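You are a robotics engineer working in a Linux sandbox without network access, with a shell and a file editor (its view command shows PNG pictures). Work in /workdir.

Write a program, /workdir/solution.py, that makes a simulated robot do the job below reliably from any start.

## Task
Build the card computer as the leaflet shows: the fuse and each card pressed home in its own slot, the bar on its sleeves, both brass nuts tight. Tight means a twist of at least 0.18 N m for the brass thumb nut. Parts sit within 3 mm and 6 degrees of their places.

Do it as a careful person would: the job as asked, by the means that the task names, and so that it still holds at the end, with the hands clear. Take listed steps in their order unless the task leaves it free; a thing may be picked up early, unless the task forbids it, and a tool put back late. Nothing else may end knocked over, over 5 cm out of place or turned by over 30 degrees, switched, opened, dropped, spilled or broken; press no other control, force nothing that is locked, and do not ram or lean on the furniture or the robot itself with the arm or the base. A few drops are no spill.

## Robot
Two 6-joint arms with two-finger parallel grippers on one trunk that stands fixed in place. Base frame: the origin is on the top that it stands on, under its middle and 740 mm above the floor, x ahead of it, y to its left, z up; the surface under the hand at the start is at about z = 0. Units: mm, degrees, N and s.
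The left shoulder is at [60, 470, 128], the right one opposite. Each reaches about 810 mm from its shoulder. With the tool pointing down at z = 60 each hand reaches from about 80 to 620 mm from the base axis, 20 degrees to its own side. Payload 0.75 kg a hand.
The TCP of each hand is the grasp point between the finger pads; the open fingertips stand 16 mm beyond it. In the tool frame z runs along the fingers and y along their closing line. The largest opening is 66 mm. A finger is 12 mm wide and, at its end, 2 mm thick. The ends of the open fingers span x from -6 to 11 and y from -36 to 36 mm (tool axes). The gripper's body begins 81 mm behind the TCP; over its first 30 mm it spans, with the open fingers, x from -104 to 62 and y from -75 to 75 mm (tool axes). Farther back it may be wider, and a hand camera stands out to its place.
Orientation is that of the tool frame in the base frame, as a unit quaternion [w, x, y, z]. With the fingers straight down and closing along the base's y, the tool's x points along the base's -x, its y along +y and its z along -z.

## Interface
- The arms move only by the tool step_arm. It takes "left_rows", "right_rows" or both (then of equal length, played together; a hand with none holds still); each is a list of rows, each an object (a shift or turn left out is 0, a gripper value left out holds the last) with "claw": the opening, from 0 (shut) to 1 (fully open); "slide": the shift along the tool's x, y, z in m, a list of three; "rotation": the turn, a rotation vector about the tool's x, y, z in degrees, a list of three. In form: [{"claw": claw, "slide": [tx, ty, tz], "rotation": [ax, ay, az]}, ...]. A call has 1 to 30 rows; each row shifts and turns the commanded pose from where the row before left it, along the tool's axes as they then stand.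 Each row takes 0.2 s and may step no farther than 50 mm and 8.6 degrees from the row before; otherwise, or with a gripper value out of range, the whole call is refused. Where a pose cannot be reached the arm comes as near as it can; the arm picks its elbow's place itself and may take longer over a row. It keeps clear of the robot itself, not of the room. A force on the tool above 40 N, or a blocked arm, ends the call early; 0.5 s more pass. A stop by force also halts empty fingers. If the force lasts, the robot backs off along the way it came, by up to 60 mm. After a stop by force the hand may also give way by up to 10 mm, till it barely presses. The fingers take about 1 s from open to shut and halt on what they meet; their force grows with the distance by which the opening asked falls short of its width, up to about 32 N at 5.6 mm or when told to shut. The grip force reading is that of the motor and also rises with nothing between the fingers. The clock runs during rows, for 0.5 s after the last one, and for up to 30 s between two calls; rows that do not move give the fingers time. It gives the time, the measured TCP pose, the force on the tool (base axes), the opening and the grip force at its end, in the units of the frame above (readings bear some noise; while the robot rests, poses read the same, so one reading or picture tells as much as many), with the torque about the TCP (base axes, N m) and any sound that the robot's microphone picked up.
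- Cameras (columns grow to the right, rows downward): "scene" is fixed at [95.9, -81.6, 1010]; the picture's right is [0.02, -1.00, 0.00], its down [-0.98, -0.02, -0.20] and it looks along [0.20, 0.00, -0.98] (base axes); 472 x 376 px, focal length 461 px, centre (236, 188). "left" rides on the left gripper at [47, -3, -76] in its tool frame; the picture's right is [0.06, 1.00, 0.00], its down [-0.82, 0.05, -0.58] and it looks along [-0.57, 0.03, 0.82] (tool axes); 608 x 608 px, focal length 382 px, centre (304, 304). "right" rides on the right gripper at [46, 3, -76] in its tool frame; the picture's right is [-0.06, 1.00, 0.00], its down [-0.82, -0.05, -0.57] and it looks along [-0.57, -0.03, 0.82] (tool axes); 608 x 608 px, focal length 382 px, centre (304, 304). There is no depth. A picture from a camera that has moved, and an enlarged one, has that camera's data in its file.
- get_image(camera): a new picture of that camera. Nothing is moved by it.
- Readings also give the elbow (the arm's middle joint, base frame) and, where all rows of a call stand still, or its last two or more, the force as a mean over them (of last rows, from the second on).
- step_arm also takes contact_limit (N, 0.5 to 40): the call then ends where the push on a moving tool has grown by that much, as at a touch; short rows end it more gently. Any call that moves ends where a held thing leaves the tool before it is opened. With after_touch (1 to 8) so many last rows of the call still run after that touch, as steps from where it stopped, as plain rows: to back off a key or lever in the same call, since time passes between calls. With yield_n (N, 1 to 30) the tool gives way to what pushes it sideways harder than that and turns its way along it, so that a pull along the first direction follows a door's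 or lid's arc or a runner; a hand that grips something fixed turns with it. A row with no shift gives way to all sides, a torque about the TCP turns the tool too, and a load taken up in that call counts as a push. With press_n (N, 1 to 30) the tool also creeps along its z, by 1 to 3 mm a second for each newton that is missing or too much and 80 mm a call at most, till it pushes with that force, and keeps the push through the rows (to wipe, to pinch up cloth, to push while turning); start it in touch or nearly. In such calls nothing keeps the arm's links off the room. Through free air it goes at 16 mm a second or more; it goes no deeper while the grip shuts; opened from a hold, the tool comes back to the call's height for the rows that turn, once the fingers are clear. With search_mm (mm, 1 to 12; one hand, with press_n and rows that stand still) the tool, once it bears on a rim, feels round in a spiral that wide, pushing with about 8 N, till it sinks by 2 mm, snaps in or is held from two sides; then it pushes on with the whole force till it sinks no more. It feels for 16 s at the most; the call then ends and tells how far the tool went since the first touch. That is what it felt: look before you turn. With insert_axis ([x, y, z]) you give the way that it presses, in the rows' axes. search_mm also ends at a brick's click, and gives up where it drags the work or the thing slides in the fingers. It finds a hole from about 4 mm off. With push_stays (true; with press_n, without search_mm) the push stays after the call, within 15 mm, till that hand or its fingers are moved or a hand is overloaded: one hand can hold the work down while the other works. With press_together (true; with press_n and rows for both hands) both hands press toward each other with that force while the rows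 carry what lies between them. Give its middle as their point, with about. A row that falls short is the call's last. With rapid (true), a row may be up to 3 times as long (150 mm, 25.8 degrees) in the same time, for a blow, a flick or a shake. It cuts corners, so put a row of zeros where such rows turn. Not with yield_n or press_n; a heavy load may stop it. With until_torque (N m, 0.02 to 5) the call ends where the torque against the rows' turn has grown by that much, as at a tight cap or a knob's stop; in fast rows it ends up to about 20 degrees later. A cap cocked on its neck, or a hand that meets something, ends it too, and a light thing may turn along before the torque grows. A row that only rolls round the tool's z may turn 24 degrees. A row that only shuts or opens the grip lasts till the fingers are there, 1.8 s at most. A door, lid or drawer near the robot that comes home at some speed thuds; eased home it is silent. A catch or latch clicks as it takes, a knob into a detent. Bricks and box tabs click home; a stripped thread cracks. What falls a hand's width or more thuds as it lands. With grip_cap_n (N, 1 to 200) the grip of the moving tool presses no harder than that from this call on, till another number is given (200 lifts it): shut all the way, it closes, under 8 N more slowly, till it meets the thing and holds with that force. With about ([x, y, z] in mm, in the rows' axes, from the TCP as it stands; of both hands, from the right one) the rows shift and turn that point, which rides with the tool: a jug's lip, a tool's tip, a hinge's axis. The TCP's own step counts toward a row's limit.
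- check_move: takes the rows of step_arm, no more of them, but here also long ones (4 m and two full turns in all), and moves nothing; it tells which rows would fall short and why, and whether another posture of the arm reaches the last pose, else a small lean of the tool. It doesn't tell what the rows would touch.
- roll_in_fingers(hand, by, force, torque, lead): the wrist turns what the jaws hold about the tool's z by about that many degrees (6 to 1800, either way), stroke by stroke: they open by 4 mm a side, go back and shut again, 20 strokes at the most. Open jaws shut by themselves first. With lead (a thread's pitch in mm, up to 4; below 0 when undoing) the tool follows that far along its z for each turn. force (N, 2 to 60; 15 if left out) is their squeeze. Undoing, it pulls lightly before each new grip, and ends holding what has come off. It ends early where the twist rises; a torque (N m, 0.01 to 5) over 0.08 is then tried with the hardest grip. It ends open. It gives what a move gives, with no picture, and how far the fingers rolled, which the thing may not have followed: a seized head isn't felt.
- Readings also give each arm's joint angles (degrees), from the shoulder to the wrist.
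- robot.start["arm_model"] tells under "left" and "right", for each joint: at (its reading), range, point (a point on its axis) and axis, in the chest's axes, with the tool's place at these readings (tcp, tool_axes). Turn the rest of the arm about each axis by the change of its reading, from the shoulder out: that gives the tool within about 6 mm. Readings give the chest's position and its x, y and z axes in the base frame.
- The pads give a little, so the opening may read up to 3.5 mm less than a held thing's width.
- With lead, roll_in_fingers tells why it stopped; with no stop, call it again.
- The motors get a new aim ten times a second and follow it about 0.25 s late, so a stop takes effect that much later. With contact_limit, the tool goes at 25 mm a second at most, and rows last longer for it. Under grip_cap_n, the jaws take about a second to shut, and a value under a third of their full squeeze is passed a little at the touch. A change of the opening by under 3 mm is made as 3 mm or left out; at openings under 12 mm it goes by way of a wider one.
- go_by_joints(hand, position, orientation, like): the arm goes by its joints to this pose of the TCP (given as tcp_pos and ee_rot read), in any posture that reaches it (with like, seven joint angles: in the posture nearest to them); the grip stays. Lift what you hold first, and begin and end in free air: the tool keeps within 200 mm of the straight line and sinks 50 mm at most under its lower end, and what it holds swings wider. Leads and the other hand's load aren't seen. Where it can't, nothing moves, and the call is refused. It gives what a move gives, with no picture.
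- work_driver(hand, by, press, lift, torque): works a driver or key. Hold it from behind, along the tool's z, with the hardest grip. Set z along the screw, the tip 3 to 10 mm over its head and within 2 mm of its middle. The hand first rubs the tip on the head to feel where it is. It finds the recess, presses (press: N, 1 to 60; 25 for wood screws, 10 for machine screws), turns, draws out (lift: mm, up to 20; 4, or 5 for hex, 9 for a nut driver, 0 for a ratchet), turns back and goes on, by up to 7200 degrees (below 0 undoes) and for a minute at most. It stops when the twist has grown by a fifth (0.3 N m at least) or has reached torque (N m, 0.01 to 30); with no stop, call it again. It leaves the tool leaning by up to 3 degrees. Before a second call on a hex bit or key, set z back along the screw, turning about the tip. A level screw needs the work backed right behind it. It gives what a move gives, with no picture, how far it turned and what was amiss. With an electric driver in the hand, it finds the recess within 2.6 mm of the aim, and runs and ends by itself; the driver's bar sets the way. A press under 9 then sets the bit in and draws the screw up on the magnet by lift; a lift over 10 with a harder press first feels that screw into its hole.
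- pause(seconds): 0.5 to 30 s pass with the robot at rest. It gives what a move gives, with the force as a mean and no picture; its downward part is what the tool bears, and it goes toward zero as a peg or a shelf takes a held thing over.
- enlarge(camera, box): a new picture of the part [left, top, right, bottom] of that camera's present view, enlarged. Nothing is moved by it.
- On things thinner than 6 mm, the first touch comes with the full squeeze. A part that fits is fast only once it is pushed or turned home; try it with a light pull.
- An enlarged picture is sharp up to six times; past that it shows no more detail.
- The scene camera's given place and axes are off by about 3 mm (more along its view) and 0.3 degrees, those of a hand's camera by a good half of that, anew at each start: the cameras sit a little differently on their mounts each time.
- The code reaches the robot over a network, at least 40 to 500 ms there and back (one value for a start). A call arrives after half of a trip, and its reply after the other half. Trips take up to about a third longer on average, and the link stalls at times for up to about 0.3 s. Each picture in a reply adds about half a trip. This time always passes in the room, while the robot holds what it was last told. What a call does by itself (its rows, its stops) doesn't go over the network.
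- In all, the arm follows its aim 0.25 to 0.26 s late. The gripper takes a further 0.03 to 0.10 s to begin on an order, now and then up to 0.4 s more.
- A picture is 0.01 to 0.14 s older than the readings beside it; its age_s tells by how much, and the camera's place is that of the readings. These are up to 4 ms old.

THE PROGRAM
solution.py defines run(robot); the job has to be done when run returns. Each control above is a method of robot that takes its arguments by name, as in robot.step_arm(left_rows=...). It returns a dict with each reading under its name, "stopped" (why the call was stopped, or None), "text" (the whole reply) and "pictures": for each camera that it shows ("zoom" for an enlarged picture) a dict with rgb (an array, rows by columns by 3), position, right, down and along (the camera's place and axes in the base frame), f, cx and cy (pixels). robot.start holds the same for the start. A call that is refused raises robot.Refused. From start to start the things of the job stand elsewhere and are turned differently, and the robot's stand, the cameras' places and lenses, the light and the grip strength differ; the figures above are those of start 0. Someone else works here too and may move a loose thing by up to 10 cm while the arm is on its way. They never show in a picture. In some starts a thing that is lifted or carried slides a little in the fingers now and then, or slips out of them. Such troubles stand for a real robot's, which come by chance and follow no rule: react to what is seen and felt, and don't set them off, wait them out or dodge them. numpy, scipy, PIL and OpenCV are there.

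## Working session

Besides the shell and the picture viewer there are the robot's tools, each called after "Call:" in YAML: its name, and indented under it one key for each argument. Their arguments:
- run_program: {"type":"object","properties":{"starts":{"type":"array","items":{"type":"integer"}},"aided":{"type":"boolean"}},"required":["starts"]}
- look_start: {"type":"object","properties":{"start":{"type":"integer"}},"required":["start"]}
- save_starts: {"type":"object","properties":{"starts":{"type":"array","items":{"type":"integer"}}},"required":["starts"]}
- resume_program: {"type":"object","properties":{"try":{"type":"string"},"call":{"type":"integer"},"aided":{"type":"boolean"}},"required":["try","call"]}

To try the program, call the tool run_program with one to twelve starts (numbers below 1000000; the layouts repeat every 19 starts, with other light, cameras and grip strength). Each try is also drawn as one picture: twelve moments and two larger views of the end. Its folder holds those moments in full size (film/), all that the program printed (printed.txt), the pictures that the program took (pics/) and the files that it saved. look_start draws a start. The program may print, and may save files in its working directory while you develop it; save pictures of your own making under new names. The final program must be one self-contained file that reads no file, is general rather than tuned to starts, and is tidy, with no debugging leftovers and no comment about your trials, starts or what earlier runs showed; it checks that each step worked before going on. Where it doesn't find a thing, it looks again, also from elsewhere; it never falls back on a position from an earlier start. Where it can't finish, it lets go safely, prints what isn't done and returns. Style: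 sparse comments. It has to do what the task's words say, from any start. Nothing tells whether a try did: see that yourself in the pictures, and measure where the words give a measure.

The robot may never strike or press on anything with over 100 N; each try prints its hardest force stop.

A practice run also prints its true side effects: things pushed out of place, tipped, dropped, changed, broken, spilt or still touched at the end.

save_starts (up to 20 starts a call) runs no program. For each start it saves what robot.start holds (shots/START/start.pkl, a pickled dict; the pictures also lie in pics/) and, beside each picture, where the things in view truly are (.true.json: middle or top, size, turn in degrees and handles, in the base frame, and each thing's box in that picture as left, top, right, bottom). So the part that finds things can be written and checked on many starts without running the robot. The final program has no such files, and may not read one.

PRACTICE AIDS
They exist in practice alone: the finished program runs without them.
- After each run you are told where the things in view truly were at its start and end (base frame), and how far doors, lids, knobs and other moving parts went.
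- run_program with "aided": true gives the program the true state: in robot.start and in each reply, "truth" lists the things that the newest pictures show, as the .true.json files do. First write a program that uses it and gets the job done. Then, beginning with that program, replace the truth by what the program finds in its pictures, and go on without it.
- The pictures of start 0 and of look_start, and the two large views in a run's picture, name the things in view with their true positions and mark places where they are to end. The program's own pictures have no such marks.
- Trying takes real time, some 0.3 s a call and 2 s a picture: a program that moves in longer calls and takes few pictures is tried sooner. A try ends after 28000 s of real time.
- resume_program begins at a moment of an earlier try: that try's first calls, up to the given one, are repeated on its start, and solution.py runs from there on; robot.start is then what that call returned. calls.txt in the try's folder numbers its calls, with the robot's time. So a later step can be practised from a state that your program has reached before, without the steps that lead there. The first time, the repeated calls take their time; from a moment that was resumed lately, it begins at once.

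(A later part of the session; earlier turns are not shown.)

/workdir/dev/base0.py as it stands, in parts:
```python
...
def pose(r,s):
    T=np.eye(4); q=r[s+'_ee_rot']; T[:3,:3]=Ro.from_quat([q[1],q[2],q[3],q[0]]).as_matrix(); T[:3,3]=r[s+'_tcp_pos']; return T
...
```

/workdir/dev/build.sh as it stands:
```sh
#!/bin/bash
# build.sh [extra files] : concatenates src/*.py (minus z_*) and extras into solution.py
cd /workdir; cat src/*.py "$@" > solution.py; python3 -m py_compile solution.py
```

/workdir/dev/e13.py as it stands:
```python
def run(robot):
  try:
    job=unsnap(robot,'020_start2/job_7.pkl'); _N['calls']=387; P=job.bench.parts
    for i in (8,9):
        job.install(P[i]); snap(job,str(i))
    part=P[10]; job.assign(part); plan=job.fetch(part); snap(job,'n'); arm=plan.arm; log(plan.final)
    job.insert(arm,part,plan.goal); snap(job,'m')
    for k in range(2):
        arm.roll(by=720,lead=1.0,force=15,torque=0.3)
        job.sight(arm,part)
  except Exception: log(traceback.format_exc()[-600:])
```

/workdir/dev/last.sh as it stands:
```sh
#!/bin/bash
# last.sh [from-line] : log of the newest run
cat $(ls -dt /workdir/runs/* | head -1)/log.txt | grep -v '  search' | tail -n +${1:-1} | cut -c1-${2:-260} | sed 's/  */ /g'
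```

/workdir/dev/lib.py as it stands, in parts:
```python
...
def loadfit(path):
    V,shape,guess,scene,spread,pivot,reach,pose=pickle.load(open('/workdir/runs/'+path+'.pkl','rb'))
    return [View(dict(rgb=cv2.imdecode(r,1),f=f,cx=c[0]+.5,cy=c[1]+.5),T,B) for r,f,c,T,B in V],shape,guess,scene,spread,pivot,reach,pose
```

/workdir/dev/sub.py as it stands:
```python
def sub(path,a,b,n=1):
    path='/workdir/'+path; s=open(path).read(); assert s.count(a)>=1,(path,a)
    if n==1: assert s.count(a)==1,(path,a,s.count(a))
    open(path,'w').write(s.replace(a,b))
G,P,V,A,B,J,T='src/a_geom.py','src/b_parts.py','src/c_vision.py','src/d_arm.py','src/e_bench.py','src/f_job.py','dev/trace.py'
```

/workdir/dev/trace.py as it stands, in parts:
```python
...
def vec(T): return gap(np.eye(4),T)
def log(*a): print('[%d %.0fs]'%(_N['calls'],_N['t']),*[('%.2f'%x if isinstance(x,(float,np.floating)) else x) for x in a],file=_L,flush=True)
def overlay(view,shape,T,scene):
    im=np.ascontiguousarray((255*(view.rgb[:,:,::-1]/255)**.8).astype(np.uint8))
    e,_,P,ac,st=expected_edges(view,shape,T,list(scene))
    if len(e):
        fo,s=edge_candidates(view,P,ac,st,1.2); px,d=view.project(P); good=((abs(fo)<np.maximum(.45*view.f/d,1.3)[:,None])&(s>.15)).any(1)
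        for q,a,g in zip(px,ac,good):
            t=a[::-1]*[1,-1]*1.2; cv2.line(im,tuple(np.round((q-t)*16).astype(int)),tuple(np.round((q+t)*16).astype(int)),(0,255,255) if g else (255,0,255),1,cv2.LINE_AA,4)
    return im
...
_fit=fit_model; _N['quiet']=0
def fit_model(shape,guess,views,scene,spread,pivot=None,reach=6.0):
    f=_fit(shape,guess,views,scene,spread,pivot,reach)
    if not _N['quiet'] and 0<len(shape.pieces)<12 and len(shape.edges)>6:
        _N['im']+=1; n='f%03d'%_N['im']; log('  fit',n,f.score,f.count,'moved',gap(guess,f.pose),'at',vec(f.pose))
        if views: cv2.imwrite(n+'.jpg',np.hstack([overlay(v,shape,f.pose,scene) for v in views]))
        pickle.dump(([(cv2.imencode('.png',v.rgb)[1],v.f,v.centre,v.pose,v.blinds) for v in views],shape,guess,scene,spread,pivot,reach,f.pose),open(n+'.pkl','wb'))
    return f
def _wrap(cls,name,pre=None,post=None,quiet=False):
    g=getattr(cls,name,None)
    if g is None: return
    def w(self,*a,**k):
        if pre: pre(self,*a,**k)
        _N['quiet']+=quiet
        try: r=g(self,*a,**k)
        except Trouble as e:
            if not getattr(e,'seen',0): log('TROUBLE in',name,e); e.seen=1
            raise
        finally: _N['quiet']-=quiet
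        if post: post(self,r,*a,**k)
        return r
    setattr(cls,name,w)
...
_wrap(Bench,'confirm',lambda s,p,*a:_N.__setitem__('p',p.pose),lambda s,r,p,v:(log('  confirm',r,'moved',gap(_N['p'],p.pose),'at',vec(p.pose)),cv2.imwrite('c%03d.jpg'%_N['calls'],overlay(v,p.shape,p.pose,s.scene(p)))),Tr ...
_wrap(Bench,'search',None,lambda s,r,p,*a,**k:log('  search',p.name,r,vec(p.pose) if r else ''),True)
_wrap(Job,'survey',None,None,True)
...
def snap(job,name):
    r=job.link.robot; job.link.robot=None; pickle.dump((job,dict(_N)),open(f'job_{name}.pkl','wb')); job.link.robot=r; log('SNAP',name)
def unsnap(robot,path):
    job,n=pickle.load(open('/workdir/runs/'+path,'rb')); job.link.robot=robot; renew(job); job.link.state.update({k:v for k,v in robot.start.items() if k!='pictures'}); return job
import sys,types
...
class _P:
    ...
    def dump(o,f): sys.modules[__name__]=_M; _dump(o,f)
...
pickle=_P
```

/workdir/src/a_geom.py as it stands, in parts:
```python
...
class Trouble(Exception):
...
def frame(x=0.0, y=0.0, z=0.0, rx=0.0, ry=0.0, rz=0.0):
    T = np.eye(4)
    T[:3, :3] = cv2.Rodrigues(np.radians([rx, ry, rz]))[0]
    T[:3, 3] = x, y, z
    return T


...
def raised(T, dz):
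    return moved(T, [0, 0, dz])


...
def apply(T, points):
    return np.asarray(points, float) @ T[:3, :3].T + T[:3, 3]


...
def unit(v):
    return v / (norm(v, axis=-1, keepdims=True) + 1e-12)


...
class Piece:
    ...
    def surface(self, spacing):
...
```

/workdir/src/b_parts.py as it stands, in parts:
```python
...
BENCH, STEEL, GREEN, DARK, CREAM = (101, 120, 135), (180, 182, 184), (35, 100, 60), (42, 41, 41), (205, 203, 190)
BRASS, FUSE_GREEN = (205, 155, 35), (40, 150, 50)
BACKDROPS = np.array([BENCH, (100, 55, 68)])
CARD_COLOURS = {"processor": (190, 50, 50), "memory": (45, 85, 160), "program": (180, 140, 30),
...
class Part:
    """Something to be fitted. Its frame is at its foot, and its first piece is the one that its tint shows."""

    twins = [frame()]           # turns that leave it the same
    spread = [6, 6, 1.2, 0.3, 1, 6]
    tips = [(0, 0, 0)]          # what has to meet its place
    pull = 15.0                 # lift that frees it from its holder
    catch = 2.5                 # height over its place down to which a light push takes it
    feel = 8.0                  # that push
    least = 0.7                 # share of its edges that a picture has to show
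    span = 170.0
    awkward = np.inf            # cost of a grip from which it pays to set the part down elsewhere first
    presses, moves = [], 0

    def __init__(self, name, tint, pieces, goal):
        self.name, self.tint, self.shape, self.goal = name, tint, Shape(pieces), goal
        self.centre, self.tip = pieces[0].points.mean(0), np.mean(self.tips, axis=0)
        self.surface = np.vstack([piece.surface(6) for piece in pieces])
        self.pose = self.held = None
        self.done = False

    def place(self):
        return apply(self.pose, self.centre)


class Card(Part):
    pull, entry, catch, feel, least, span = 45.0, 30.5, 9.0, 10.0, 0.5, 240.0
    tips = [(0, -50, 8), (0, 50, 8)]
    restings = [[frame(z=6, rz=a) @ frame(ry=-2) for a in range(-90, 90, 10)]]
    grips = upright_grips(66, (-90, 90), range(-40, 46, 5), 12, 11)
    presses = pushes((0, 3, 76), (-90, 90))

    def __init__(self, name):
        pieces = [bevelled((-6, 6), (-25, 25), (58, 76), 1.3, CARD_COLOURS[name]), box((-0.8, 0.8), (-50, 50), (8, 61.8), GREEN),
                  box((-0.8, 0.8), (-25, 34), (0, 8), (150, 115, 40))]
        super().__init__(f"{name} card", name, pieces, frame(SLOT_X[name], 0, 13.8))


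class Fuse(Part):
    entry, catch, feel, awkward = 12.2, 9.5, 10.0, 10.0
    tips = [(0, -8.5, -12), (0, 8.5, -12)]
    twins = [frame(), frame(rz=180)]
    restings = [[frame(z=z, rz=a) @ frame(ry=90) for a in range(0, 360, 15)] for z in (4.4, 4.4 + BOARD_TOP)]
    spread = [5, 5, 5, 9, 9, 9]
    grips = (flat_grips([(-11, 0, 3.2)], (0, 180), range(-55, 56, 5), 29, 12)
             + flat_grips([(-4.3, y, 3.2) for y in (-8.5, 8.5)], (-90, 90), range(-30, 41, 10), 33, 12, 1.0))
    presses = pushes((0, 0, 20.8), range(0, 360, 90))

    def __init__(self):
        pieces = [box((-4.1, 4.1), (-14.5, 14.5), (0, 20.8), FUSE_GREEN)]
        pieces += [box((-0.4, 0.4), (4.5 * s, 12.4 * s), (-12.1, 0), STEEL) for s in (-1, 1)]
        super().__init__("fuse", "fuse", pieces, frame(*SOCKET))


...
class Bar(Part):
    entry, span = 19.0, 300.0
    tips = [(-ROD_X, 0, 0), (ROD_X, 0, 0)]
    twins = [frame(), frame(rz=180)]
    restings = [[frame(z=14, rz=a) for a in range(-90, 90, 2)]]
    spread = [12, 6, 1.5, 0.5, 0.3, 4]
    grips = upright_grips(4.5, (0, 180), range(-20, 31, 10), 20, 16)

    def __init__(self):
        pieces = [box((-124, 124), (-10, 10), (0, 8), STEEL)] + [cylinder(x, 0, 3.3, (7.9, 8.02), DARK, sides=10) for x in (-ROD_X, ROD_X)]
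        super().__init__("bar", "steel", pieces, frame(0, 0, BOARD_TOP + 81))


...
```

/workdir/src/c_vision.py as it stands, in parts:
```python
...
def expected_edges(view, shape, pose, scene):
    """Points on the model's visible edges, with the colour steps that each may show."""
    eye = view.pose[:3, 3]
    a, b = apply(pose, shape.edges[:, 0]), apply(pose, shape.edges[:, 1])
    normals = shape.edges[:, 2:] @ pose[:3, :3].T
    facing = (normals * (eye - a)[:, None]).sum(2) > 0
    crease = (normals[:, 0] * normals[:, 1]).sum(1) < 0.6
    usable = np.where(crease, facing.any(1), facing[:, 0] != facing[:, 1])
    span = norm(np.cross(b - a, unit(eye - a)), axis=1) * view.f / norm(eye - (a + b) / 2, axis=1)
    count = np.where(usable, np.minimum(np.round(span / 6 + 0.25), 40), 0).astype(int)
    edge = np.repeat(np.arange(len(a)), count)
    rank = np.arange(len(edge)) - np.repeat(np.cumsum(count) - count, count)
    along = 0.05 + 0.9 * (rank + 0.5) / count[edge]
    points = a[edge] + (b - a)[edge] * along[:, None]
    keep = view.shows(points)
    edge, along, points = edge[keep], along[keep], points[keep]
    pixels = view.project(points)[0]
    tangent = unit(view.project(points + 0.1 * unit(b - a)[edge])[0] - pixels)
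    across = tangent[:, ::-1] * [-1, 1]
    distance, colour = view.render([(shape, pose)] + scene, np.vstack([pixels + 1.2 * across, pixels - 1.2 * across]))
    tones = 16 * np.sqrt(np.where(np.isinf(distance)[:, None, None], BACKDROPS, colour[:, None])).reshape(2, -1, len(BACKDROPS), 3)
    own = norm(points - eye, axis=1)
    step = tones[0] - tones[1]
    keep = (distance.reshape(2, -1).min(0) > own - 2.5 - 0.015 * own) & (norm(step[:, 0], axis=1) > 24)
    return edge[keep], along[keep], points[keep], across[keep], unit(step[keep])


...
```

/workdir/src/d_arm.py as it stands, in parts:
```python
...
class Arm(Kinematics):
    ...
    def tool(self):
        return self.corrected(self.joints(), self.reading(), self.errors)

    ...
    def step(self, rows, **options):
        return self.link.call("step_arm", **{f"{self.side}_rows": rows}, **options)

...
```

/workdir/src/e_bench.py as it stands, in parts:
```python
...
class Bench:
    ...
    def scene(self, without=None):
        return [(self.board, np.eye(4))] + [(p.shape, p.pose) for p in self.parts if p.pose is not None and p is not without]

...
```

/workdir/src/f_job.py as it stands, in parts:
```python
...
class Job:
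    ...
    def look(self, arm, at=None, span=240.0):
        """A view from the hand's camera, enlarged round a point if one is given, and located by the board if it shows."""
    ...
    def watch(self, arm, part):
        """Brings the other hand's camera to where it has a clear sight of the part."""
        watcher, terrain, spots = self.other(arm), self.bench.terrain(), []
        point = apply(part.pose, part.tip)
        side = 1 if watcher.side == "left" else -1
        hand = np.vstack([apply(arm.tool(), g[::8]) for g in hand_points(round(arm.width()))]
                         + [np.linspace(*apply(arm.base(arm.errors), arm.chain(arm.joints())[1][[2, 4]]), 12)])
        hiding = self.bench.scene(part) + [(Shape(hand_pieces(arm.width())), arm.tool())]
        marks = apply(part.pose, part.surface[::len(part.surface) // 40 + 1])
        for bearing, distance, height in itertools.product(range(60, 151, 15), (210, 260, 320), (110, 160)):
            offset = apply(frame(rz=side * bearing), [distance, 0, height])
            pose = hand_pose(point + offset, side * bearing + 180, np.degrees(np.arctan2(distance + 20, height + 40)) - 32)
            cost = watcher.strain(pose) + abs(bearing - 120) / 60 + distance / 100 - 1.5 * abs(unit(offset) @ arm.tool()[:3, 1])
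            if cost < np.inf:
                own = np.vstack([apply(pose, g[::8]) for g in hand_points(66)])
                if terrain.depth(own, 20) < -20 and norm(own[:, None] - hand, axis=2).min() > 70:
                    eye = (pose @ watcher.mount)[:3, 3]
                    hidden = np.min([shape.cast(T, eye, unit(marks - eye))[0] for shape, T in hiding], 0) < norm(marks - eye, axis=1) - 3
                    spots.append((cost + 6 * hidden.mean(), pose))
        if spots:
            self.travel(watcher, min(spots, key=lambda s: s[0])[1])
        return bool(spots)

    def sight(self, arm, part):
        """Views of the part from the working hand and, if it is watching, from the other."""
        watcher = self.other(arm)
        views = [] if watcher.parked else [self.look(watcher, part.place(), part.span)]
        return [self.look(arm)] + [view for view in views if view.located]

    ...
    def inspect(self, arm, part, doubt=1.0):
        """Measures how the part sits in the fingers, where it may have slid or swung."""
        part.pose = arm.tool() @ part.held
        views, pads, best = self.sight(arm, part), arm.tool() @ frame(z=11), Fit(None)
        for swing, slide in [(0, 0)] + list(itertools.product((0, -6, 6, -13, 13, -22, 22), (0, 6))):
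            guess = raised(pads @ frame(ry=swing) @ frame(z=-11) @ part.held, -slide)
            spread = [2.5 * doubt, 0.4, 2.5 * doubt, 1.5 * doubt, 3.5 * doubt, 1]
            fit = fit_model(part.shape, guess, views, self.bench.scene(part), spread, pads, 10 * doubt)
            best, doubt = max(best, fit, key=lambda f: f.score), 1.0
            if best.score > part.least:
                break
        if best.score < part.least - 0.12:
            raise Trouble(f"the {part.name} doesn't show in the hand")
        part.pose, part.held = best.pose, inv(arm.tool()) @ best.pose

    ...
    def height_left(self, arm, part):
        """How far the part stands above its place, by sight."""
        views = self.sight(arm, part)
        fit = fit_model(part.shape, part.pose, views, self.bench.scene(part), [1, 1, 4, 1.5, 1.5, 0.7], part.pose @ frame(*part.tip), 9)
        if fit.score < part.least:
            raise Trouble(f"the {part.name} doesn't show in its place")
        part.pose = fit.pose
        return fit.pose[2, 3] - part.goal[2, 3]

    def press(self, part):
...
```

```bash
cd /workdir; dev/last.sh 4 330
```

```text
[393 660s] locate left False [ 0. 0. 0. -0. 0. -0.]
[393 660s] confirm True moved [-6.9 -8.5 2.6 0. 0. 0. ] at [ 93.8 228.9 8.7 0. 0. 0. ]
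[397 670s] settle True 3 [-0.9 0.7 -1.1 0.3 0.1 0.3]
[402 676s] lower 5 [-0.9 -0.2 0.2 -0. 0.1 0.2] left -0.2 F 102/2 97/3 90/1 85/2 83/3
[403 678s] claw 0 12.70 30.80
[408 686s] lift 5 [ 0.6 0.2 29.8 0.9 1.2 0.2]
[408 686s] INSERT sleeve
[412 703s] travel miss [-2.8 1. 17.9]
[413 708s] watch True [-215.6 -178.6 227.4]
[414 708s] locate right True [ 0.7 1.2 1.5 0.1 -0.1 0. ]
[416 708s] fit f001 0.66 193 moved [ 0.8 1.4 -3.4 0.3 -0.6 0.1] at [-107.7 2.8 120. 2.6 2.4 -135. ]
[416 708s] fit f002 0.66 193 moved [ 0.8 1.4 -3.4 0.3 -0.6 0.1] at [-107.7 2.8 120. 2.6 2.4 -135. ]
[416 708s] fit f003 0.66 193 moved [ 0.8 1.4 2.3 0.3 -0.6 0.1] at [-107.7 2.8 119.7 2.5 2.3 -135. ]
[416 708s] fit f004 0.66 193 moved [ 0.8 -5.3 -3.8 -5.6 -0.6 0. ] at [-107.7 2.8 120. 2.6 2.4 -135. ]
[416 708s] fit f005 0.66 193 moved [ 0.8 -5.4 1.9 -5.7 -0.6 0.1] at [-107.7 2.8 119.7 2.5 2.4 -134.9]
[416 708s] fit f006 0.67 193 moved [ 0.9 8.1 -3.8 6.3 -0.7 0.2] at [-107.7 2.8 120. 2.5 2.4 -135. ]
[416 708s] fit f007 0.66 193 moved [ 0.9 8.1 1.9 6.2 -0.6 0.2] at [-107.7 2.8 119.7 2.5 2.3 -135. ]
[416 708s] fit f008 0.67 193 moved [ 0.7 -13. -5.1 -12.6 -0.6 -0. ] at [-107.7 2.8 120.1 2.6 2.4 -134.9]
[416 708s] fit f009 0.67 193 moved [ 0.8 -13.1 0.6 -12.7 -0.6 -0. ] at [-107.7 2.8 119.8 2.6 2.4 -134.9]
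[416 708s] fit f010 0.57 184 moved [-2.1 9.7 -5. 9.4 1.4 -0.6] at [-110.8 -3.3 120. -1.9 -1.2 -135.6]
[416 708s] fit f011 0.57 189 moved [-2.9 8.3 0.7 8.4 2. -0.7] at [-111.6 -4.7 119.6 -3. -2.1 -135.7]
[416 708s] fit f012 0.24 199 moved [-0.5 -0.2 4.1 2.4 0.3 0.2] at [-109. 25.2 132.4 13.2 31. -132. ]
[416 708s] fit f013 0.26 185 moved [-4.3 2.6 1.6 -1.6 3.5 -0. ] at [-112.8 28. 123.9 7.7 28. -133.6]
[416 708s] fit f014 0.57 189 moved [-3.1 17. -8. 16.8 2.1 -0.9] at [-111.9 -5.6 119.9 -3.7 -2.7 -135.8]
[416 708s] fit f015 0.55 164 moved [-11. 3.3 1.3 2.8 8.4 -3.7] at [-119.7 -19.3 123.2 -18.5 -16. -135.9]
[421 723s] settle True 5 [ 0.7 0.6 -1.5 0.1 0.2 0.2]
[424 723s] fit f016 0.69 195 moved [ 0.2 -0.1 0.1 0.3 -0.1 -0. ] at [-112.3 -0.9 122.2 0.4 0.2 -135.3]
[424 723s] fit f017 0.69 195 moved [ 0.3 -0.2 0.3 0.4 -0.1 0. ] at [-112.3 -0.9 122.4 0.5 0.3 -135.2]
[424 723s] fit f018 0.68 195 moved [ 0.2 -0.2 5.8 0.3 -0.1 -0. ] at [-112.3 -0.9 121.9 0.4 0.2 -135.2]
[424 723s] fit f019 0.63 189 moved [ 0.5 -8.4 -0.9 -5.4 -0.1 0.2] at [-112. -2.1 121.5 0.7 0.5 -135.1]
[424 723s] fit f020 0.68 195 moved [ 0.2 -7.3 5.6 -5.7 -0. 0. ] at [-112.3 -1. 122. 0.4 0.2 -135.2]
[424 723s] fit f021 0.69 195 moved [ 0.3 6.9 -0.3 6.4 -0.2 -0. ] at [-112.3 -0.9 122.3 0.5 0.2 -135.2]
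[424 723s] fit f022 0.69 195 moved [ 0.3 6.9 5.3 6.3 -0.1 -0.1] at [-112.3 -0.9 121.9 0.4 0.1 -135.2]
[424 723s] fit f023 0.68 195 moved [ 0.1 -15.4 -1.1 -12.5 0. 0.1] at [-112.3 -0.9 122.5 0.6 0.3 -135.2]
[424 723s] fit f024 0.69 195 moved [ 0.1 -15.5 4.5 -12.6 0.1 0.1] at [-112.3 -1. 122.1 0.5 0.3 -135.2]
[424 723s] fit f025 0.69 195 moved [ 0.4 15. -1.8 13.3 -0.2 -0.1] at [-112.3 -0.9 122.3 0.5 0.2 -135.2]
[424 723s] fit f026 0.32 163 moved [-3.5 2.3 3.8 -1.1 2.7 -1.2] at [-116.2 -13.6 121.9 -10.2 -15.3 -135.1]
[424 723s] fit f027 0.31 210 moved [-1. 2.8 6.3 0. 0.9 0. ] at [-113.2 27.4 132.9 10.1 26.1 -133.5]
[424 723s] fit f028 0.24 190 moved [-1.1 2.3 3.3 0.2 0.9 0. ] at [-113.3 26.9 123.9 10.1 26.4 -133.5]
[424 723s] fit f029 0.35 189 moved [-2.6 14.9 -5.2 15.5 1.9 -1.1] at [-115.3 -11.1 122.2 -5.6 -6.7 -135.5]
[424 723s] fit f030 0.32 157 moved [-6.4 5.6 0.4 4. 4.4 -2.3] at [-119.2 -20.3 121.8 -14.5 -19. -134.9]
[445 756s] lower 21 [ 0.2 0.1 0. 0.1 0.1 -0. ] left -0.0 F 193/2 189/2 184/2 178/2 173/4 167/2 158/2 155/1 149/3 145/1 140/2 134/3 128/3 121/3 113/3 106/2 99/3 91/2 87/3 87/3 86/2
[451 765s] lift 5 [-0.2 -0.7 30.8 1.8 -0.2 0.8]
[454 765s] fit f031 0.39 148 moved [-0.3 -1.8 2. -1.8 -1. -0. ] at [-112.3 -1.8 11.5 0.3 -2.6 -135. ]
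[454 765s] Traceback (most recent call last):
 File "solution.py", line 1466, in run
 job.install(P[i]); snap(job,str(i))
 ~~~~~~~~~~~^^^^^^
 File "solution.py", line 1366, in install
 self.finish(arm, part)
 ~~~~~~~~~~~^^^^^^^^^^^
 File "solution.py", line 1370, in finish
 if self.height_left(arm, part) < 0.9 or not part.presses:
 ~~~~~~~~~~~~~~~~^^^^^^^^^^^
 File "solution.py", line 1323, in height_left
 raise Trouble(f"the {part.name} doesn't show in its place")
<run_path>.Trouble: the sleeve doesn't show in its place
```

View /workdir/runs/023_start2/f031.jpg

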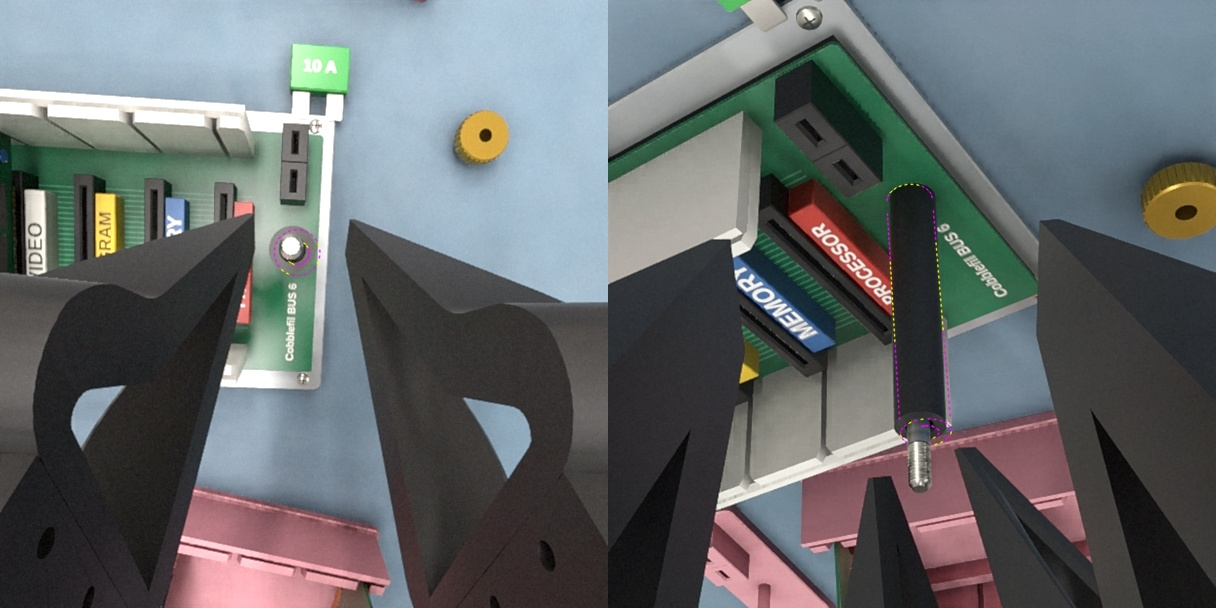

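```bash
cd /workdir/dev; python3 - <<'E'
from sub import *
sub(P,'''    spread = [6, 6, 1.2, 0.3, 1, 6]
''','''    spread = [6, 6, 1.2, 0.3, 1, 6]
    play = [0.3, 0.3, 4, 0.2, 0.2, 0.1]     # how its pose may vary, once it is in its place
''')
sub(P,'''    tips = [(0, -50, 8), (0, 50, 8)]\n''','''    tips, play = [(0, -50, 8), (0, 50, 8)], [0.7, 1, 4, 1.5, 1, 0.5]\n''')
sub(P,'''    tips = [(0, -8.5, -12), (0, 8.5, -12)]\n''','''    tips, play = [(0, -8.5, -12), (0, 8.5, -12)], [0.7, 0.7, 4, 1.5, 1.5, 0.7]\n''')
sub(J,'''        fit = fit_model(part.shape, part.pose, views, self.bench.scene(part), [1, 1, 4, 1.5, 1.5, 0.7], part.pose @ frame(*part.tip), 9)
        if fit.score < part.least:
            raise Trouble(f"the {part.name} doesn't show in its place")
        part.pose = fit.pose
        return fit.pose[2, 3] - part.goal[2, 3]
''','''        for chosen in [views] + [[view] for view in views[::-1]]:
            fit = fit_model(part.shape, part.pose, chosen, self.bench.scene(part), part.play, part.pose @ frame(*part.tip), 9)
            if fit.score > part.least - 0.1:
                part.pose = fit.pose
                return fit.pose[2, 3] - part.goal[2, 3]
        raise Trouble(f"the {part.name} doesn't show in its place")
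''')
sub(J,'[(0, 0)] + list(itertools.product((0, -6, 6, -13, 13, -22, 22), (0, 6))):','[(0, 0), (0, 0), (-12, 0), (12, 0), (0, 9), (-25, 0), (25, 0)]:')
sub(T,'''_wrap(Bench,'search',''','''def _insp(s,r,arm,p,*a):
    _N['im']+=1; n='f%03d'%_N['im']; f,args=_N['best']; log('  inspect',n,f.score,f.count,len(args[2]),'held moved',vec(p.held@inv(_N['h'])@frame(z=11))-[0,0,11,0,0,0],'at',vec(p.pose)); _keep(n,f,*args)
def _insp0(s,arm,p,*a): _N['h']=p.held; _N['best']=None
_wrap(Job,'inspect',_insp0,_insp,True)
_wrap(Bench,'search',''')
s=open('/workdir/'+T).read()
a=s.index('def fit_model('); b=s.index('def _wrap(')
s=s[:a]+'''def _keep(n,f,shape,guess,views,scene,spread,pivot,reach):
    if views: cv2.imwrite(n+'.jpg',np.hstack([overlay(v,shape,f.pose,scene) for v in views]))
    pickle.dump(([(cv2.imencode('.png',v.rgb)[1],v.f,v.centre,v.pose,v.blinds) for v in views],shape,guess,scene,spread,pivot,reach,f.pose),open(n+'.pkl','wb'))
def fit_model(shape,guess,views,scene,spread,pivot=None,reach=6.0):
    f=_fit(shape,guess,views,scene,spread,pivot,reach); args=(shape,guess,views,scene,spread,pivot,reach)
    if 0<len(shape.pieces)<12 and len(shape.edges)>6:
        if not _N.get('best') or f.score>_N['best'][0].score: _N['best']=(f,args)
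        if not _N['quiet']:
            _N['im']+=1; n='f%03d'%_N['im']; log('  fit',n,f.score,f.count,len(views),'at',vec(f.pose)); _keep(n,f,*args)
    return f
'''+s[b:]
s=s.replace("if not getattr(e,'seen',0): log('TROUBLE in',name,e); e.seen=1","""if not getattr(e,'seen',0):
                log('TROUBLE in',name,e); e.seen=1
                if name=='inspect' and _N.get('best'): log('   best x%d'%_N['calls'],_N['best'][0].score); _keep('x%d'%_N['calls'],_N['best'][0],*_N['best'][1])""")
s=s.replace("pickle.dump((job,dict(_N))","pickle.dump((job,dict(calls=_N['calls']))").replace("job.link.state.update({k:v for k,v in robot.start.items() if k!='pictures'}); return job","job.link.state.update({k:v for k,v in robot.start.items() if k!='pictures'}); _N['calls']=n['calls']; return job")
open('/workdir/'+T,'w').write(s)
E
cd ..; dev/build.sh dev/trace.py dev/e13.py
```

```text
(no output)
```

Call:
resume_program:
  try: "020_start2"
  call: 387

```text
start 2: the program ran to its end; ended at 814 s after 88 calls; force stops 0; side effects: cc bar is still touched; picture: runs/024_start2/film.png
truly, at the start (base frame, mm): holding bar middle [286.0, -262.0, 18.0], turned -98.0 degrees; spacer sleeve middle [436.0, 133.0, 46.0], turned 79.0 degrees; spacer sleeve middle [427.0, 88.0, 46.0], turned 79.0 degrees; processor card middle [289.0, 90.0, 44.0], turned -102.0 degrees; memory card middle [195.0, 110.0, 44.0], turned -102.0 degrees; program card middle [352.0, 78.0, 44.0], turned -102.0 degrees; video card middle [226.0, 103.0, 44.0], turned -102.0 degrees; sound card middle [320.0, 84.0, 44.0], turned -102.0 degrees; serial card middle [258.0, 97.0, 44.0], turned -102.0 degrees; green blade fuse middle [217.0, -183.0, 4.0], turned 0.0 degrees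; brass thumb nut middle [134.0, -161.0, 7.0], turned 100.0 degrees; brass thumb nut middle [161.0, -51.0, 7.0], turned -51.0 degrees; black thumb nut middle [335.0, 371.0, 79.0], turned -90.0 degrees; burnt regulator module middle [290.0, 462.0, 29.0], turned -90.0 degrees; red scrap tray middle [405.0, 483.0, 14.0], turned -90.0 degrees; pink bar rest middle [286.0, -262.0, 7.0], turned -98.0 degrees
truly, at the end (base frame, mm): holding bar middle [340.0, -99.0, 146.0], turned -90.0 degrees; spacer sleeve middle [228.0, -97.0, 50.0], turned -60.0 degrees; processor card middle [288.0, 89.0, 44.0], turned -102.0 degrees; memory card middle [194.0, 109.0, 44.0], turned -102.0 degrees; program card middle [351.0, 76.0, 44.0], turned -102.0 degrees; video card middle [356.0, -97.0, 52.0], turned -90.0 degrees; sound card middle [388.0, -97.0, 52.0], turned -90.0 degrees; serial card middle [420.0, -97.0, 52.0], turned -90.0 degrees; green blade fuse middle [217.0, -183.0, 4.0], turned 0.0 degrees; brass thumb nut middle [134.0, -161.0, 7.0], turned 100.0 degrees; brass thumb nut middle [161.0, -51.0, 7.0], turned -51.0 degrees; pink bar rest middle [286.0, -262.0, 7.0], turned -98.0 degrees; pink peg holder middle [423.0, 83.0, 13.0], turned -101.0 degrees; pink card holder middle [274.0, 92.0, 18.0], turned -102.0 degrees; computer leaflet middle [600.0, -122.0, 133.0], turned -88.0 degrees; power supply cover middle [335.0, 313.0, 53.0], turned -90.0 degrees
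```

```bash
cd /workdir; dev/last.sh 10 400
```

```text
[408 685s] INSERT sleeve
[412 703s] travel miss [-3. 1.7 18. ]
[413 708s] watch True [-215.3 -180.3 227.2]
[416 708s] inspect f001 0.64 193 2 held moved [-2.6 -0.2 2.7 0.4 -0.2 0.1] at [-107.6 2.2 119.5 2.4 2.3 -134.9]
[421 721s] settle True 5 [ 0.4 0.4 -1.7 -0.1 0.2 -0.1]
[424 721s] inspect f002 0.70 193 2 held moved [ 0.2 -0.2 0.1 0.1 -0.4 0.2] at [-111.8 -0.1 122.2 0.8 0.5 -135. ]
[442 750s] lower 18 [ 0.1 -0.1 -0.5 -0.1 -0.1 -0. ] left 0.5 F 194/3 186/2 184/3 176/1 170/1 163/2 157/1 152/1 147/2 143/4 137/3 129/2 122/3 116/2 107/3 101/2 95/2 87/1
[448 759s] lift 5 [-0.4 -0.5 30.5 1.4 -0.3 0.6]
[451 759s] fit f003 0.80 147 2 at [-111.8 0.3 9.2 0.4 0.1 -135. ]
[451 759s] SNAP 8
[451 759s] FETCH bar
[451 759s] plan bar 0.61 right True pick [ 38.6 7.8 121.8 6.6 56.6 40.8] lean 10 put [50.4 28.5 73.3 5.8 83.5 49. ] lean 10 
[457 783s] locate right False [ 0. -0. 0. -0. -0. 0.]
[457 783s] confirm True moved [ 0.5 0.5 0.5 0. -0. -0.1] at [ -53. -163.7 14.9 0.1 -0. -7.7]
[460 789s] settle True 2 [-0.3 -1.1 -1.5 -0.1 0. 0.2]
[465 796s] lower 5 [-1.1 0.2 -0.1 0.1 0.2 0.1] left 0.1 F 49/2 44/2 39/2 32/3 30/4
[466 798s] claw 0 19.10 30.70
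[469 802s] lift 3 [-0.1 0.1 13. -0.6 0.8 0.4]
[469 802s] INSERT bar
[472 812s] watch True [-106.2 178. 252.4]
[475 812s] TROUBLE in inspect the bar doesn't show in the hand
[475 812s] best x475 0.57
[475 812s] ; snap(job,str(i))
 ~~~~~~~~~~~^^^^^^
 File "solution.py", line 1361, in install
 self.insert(arm, part, plan.goal)
 ~~~~~~~~~~~^^^^^^^^^^^^^^^^^^^^^^
 File "solution.py", line 1417, in w
 try: r=g(self,*a,**k)
 ~^^^^^^^^^^^^^
 File "solution.py", line 1293, in insert
 self.inspect(arm, part)
 ~~~~~~~~~~~~^^^^^^^^^^^
 File "solution.py", line 1417, in w
 try: r=g(self,*a,**k)
 ~^^^^^^^^^^^^^
 File "solution.py", line 1283, in inspect
 raise Trouble(f"the {part.name} doesn't show in the hand")
<run_path>.Trouble: the bar doesn't show in the hand
```

```bash
cd /workdir/runs/024_start2; python3 - <<'E'
import cv2,numpy as np
a=cv2.imread('x475.jpg'); b=cv2.imread('c457.jpg')
cv2.imwrite('/workdir/pics/a.png',np.hstack([b,a]))
E
```

```text
(no output)
```

View /workdir/pics/a.png

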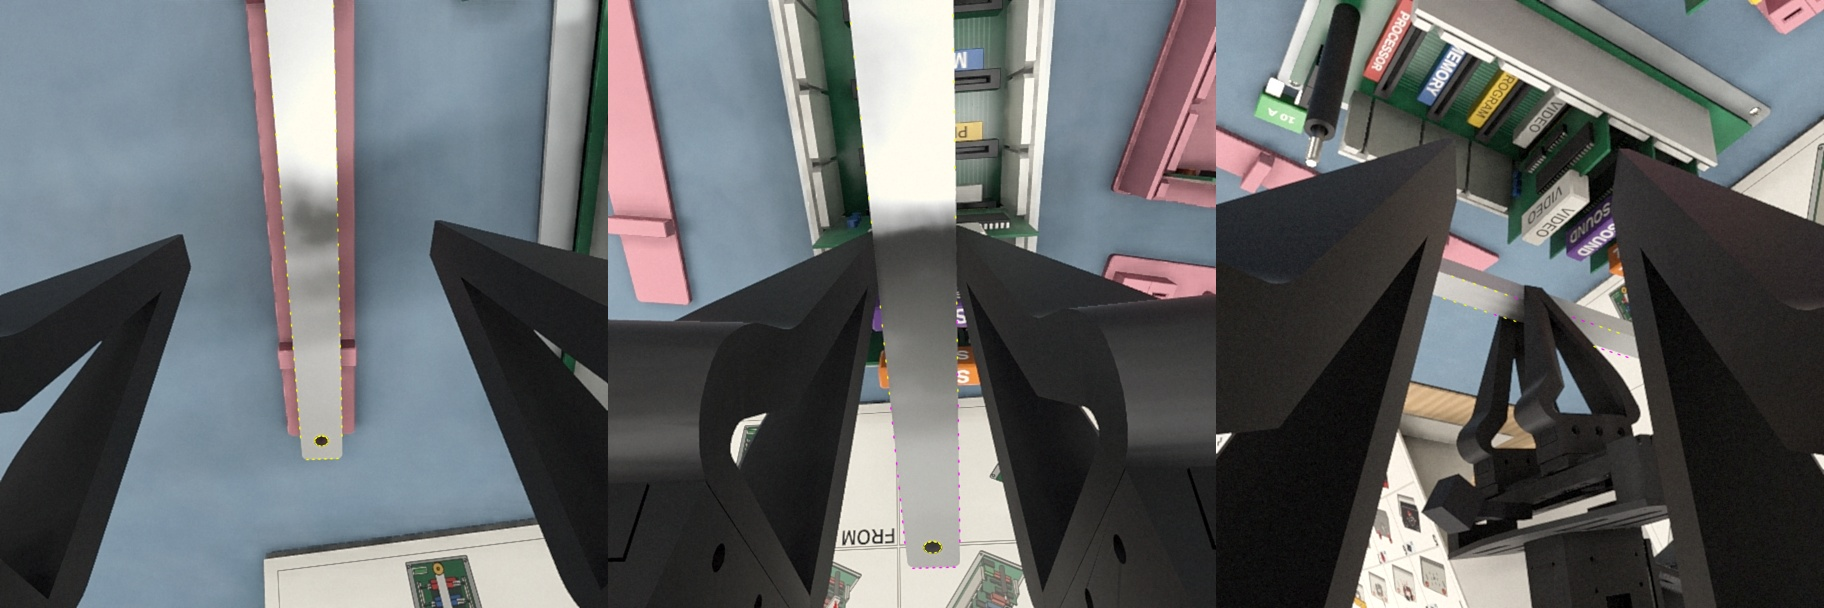

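```bash
cd /workdir/dev; python3 - <<'E'
from sub import *
sub(P,'BACKDROPS = np.array([BENCH, (100, 55, 68)])','BACKDROPS = np.array([BENCH, (100, 55, 68), (235, 232, 222)])')
sub(V,'''    step = tones[0] - tones[1]
''','''    step = tones[0] - tones[1]
    step[points[:, 2] < 85, 2] = 0      # only raised things are seen against the leaflet
''')
sub(P,'''        self.centre, self.tip = pieces[0].points.mean(0), np.mean(self.tips, axis=0)
''','''        self.centre, self.tip = pieces[0].points.mean(0), np.mean(self.tips, axis=0)
        self.focus = (self.centre + self.tip) / 2
''')
sub(P,'entry, span = 19.0, 300.0','entry, span = 19.0, 220.0')
sub(J,'''        point = apply(part.pose, part.tip)
''','''        if isinstance(part, Bar):
            part.focus = 0.85 * np.array(part.tips[np.argmax(apply(inv(arm.tool()) @ part.pose, part.tips)[:, 0])])
        point = apply(raised(part.pose, -25), part.focus)
''')
sub(J,'''        marks = apply(part.pose, part.surface[::len(part.surface) // 40 + 1])
''','''        marks = part.surface[norm(part.surface - part.focus, axis=1) < 70]
        marks = apply(part.pose, marks[::len(marks) // 40 + 1])
''')
sub(J,'self.look(watcher, part.place(), part.span)','self.look(watcher, apply(part.pose, part.focus), part.span)')
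sub(J,'''- 1.5 * abs(unit(offset) @ arm.tool()[:3, 1])''','''- 1.5 * abs(unit(offset) @ arm.tool()[:3, 1])''')
E
python3 - <<'E'
from lib import *
V,shape,guess,scene,spread,pivot,reach,pose=loadfit('024_start2/x475')
f=fit_model(shape,guess,V,scene,spread,pivot,reach); print(f.score,f.count,vec(f.pose),vec(pose))
E
cd ..; sed -i "s#020_start2/job_7.pkl'); _N\['calls'\]=387#024_start2/job_8.pkl')#; s/for i in (8,9)/for i in (9,)/" dev/e13.py; dev/build.sh dev/trace.py dev/e13.py
```

```text
0.898989898989899 99 [ -0.84  -2.08 141.74   0.11  -0.71  -0.18] [ -1.86  -2.11 141.8   -0.23  -1.07  -0.18]
```

Call:
resume_program:
  try: "024_start2"
  call: 451

```text
start 2: the program ran to its end; ended at 924 s after 100 calls; force stops 0; side effects: none; picture: runs/025_start2/film.png
truly, at the start (base frame, mm): holding bar middle [286.0, -262.0, 18.0], turned -98.0 degrees; spacer sleeve middle [436.0, 133.0, 46.0], turned 79.0 degrees; spacer sleeve middle [427.0, 88.0, 46.0], turned 79.0 degrees; processor card middle [289.0, 90.0, 44.0], turned -102.0 degrees; memory card middle [195.0, 110.0, 44.0], turned -102.0 degrees; program card middle [352.0, 78.0, 44.0], turned -102.0 degrees; video card middle [226.0, 103.0, 44.0], turned -102.0 degrees; sound card middle [320.0, 84.0, 44.0], turned -102.0 degrees; serial card middle [258.0, 97.0, 44.0], turned -102.0 degrees; green blade fuse middle [217.0, -183.0, 4.0], turned 0.0 degrees; brass thumb nut middle [134.0, -161.0, 7.0], turned 100.0 degrees; brass thumb nut middle [161.0, -51.0, 7.0], turned -51.0 degrees; black thumb nut middle [335.0, 371.0, 79.0], turned -90.0 degrees; burnt regulator module middle [290.0, 462.0, 29.0], turned -90.0 degrees; red scrap tray middle [405.0, 483.0, 14.0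], turned -90.0 degrees; pink bar rest middle [286.0, -262.0, 7.0], turned -98.0 degrees
truly, at the end (base frame, mm): holding bar middle [340.0, -97.0, 94.0], turned -90.0 degrees; spacer sleeve middle [228.0, -97.0, 50.0], turned -60.0 degrees; spacer sleeve middle [452.0, -98.0, 50.0], turned 130.0 degrees; processor card middle [288.0, 89.0, 44.0], turned -102.0 degrees; memory card middle [194.0, 109.0, 44.0], turned -102.0 degrees; program card middle [351.0, 76.0, 44.0], turned -102.0 degrees; video card middle [356.0, -97.0, 52.0], turned -90.0 degrees; sound card middle [388.0, -97.0, 52.0], turned -90.0 degrees; serial card middle [420.0, -97.0, 52.0], turned -90.0 degrees; green blade fuse middle [217.0, -183.0, 4.0], turned 0.0 degrees; brass thumb nut middle [88.0, -85.0, 7.0], turned 95.0 degrees; brass thumb nut middle [161.0, -51.0, 7.0], turned -51.0 degrees; pink bar rest middle [286.0, -262.0, 7.0], turned -98.0 degrees; black thumb nut middle [335.0, 371.0, 79.0], turned -90.0 degrees; burnt regulator module middle [290.0, 462.0, 29.0], turned -90.0 degrees; power supply cover middle [335.0, 313.0, 53.0], turned -90.0 degrees
```

```bash
cd /workdir; dev/last.sh 8 700
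```

```text
[469 803s] lift 3 [-0.2 -1. 12.4 -0.5 0.8 0.1]
[469 803s] INSERT bar
[472 814s] watch True [-202.2 177.4 224.3]
[475 814s] inspect f001 0.97 124 2 held moved [-0.7 0.1 0.4 0.3 -0.3 0. ] at [ -1.2 -1.9 142. -0.1 -0.6 -0. ]
[477 820s] settle True 2 [ 0.9 -0. -3.2 0.1 -0.2 -0.1]
[480 820s] inspect f002 0.98 122 2 held moved [ 0. -0.1 0.2 -0. 0. 0. ] at [ -1. -0.1 123.4 -0.1 0.2 0. ]
[492 838s] lower 12 [-0.1 0.8 -4.2 -0. -0.2 0. ] left 6.1 F 134/1 131/1 123/1 122/1 115/2 112/12 112/13 112/3 112/16 112/16 112/10 110/-2
[497 844s] lift 5 [ 0.5 0.6 29.6 -0.9 0.3 -0.2]
[500 844s] inspect f003 0.94 122 2 held moved [-0.1 0.1 -0.7 -0.1 0. 0.1] at [ 0.9 -0.1 125.1 -0.8 0.5 -0.3]
[503 853s] settle True 3 [ 0.7 -0.1 -3.4 -0.4 -0.3 0.2]
[505 853s] inspect f004 0.97 122 2 held moved [ 0.2 -0.1 0.6 0.1 0. 0. ] at [ -1.1 -0. 123.3 0.3 0.3 -0.2]
[513 865s] lower 8 [ 0.4 0.1 -0.2 -0. 0.1 0. ] left 0.2 F 134/1 130/0 127/2 123/1 119/0 115/2 108/2 106/4
[518 872s] lift 4 [ 0.9 0.9 29.8 -0.6 0.5 0. ]
[521 872s] fit f005 0.96 117 2 at [-0.2 0. 90.3 -0. -0.1 0. ]
[521 872s] SNAP 9
[521 872s] FETCH nut
[521 872s] plan nut 2.10 right True pick [ 77.7 6.4 125.6 -1.5 46.9 2. ] lean 0 put [44.5 40.1 50.3 -1.7 88.4 -0.8] lean 0 
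[526 888s] locate right True [ 0.5 -1.5 -1.3 -0.2 0. -0. ]
[526 888s] confirm True moved [ 0.9 2.6 -4.8 -0.3 -0.5 0. ] at [-204.5 -61.5 -4.9 -0.3 -0.5 0. ]
[529 894s] settle True 2 [ 0.5 -0.7 -2.3 -0.1 -0.1 0.4]
[540 908s] lower 11 [-0.5 -0.2 -1.6 -0.1 0. -0.1] left 1.6 F 34/3 30/2 23/3 16/3 16/14 16/17 16/8 16/14 16/14 16/14 16/11
[541 910s] claw 0 0.00 19.20
[547 919s] lift 5 [-0.2 0.2 35.8 -0.3 1.7 0.3]
[547 919s] plan nut 2.08 right True pick [ 78. 7.5 125. -2.1 46.3 2.8] lean 1 put [44.5 40. 50.4 -1.7 88.3 -0.8] lean 0 
[551 923s] confirm False moved [0. 0. 0. 0. 0. 0.] at [-204.5 -61.5 -4.9 -0.3 -0.5 0. ]
[551 923s] TROUBLE in fetch the nut is not where it was
[551 923s] Traceback (most recent call last):
 File "solution.py", line 1483, in run
 part=P[10]; job.assign(part); plan=job.fetch(part); snap(job,'n'); arm=plan.arm; log(plan.final)
 ~~~~~~~~~^^^^^^
 File "solution.py", line 1422, in w
 try: r=g(self,*a,**k)
 ~^^^^^^^^^^^^^
 File "solution.py", line 1256, in fetch
 raise Trouble(f"the {part.name} is not where it was")
<run_path>.Trouble: the nut is not where it was
```

```bash
cd /workdir/runs/025_start2; python3 - <<'E'
import cv2,numpy as np
cv2.imwrite('/workdir/pics/a.png',np.hstack([cv2.imread('c526.jpg'),cv2.imread('c551.jpg')]))
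E
```

```text
(no output)
```

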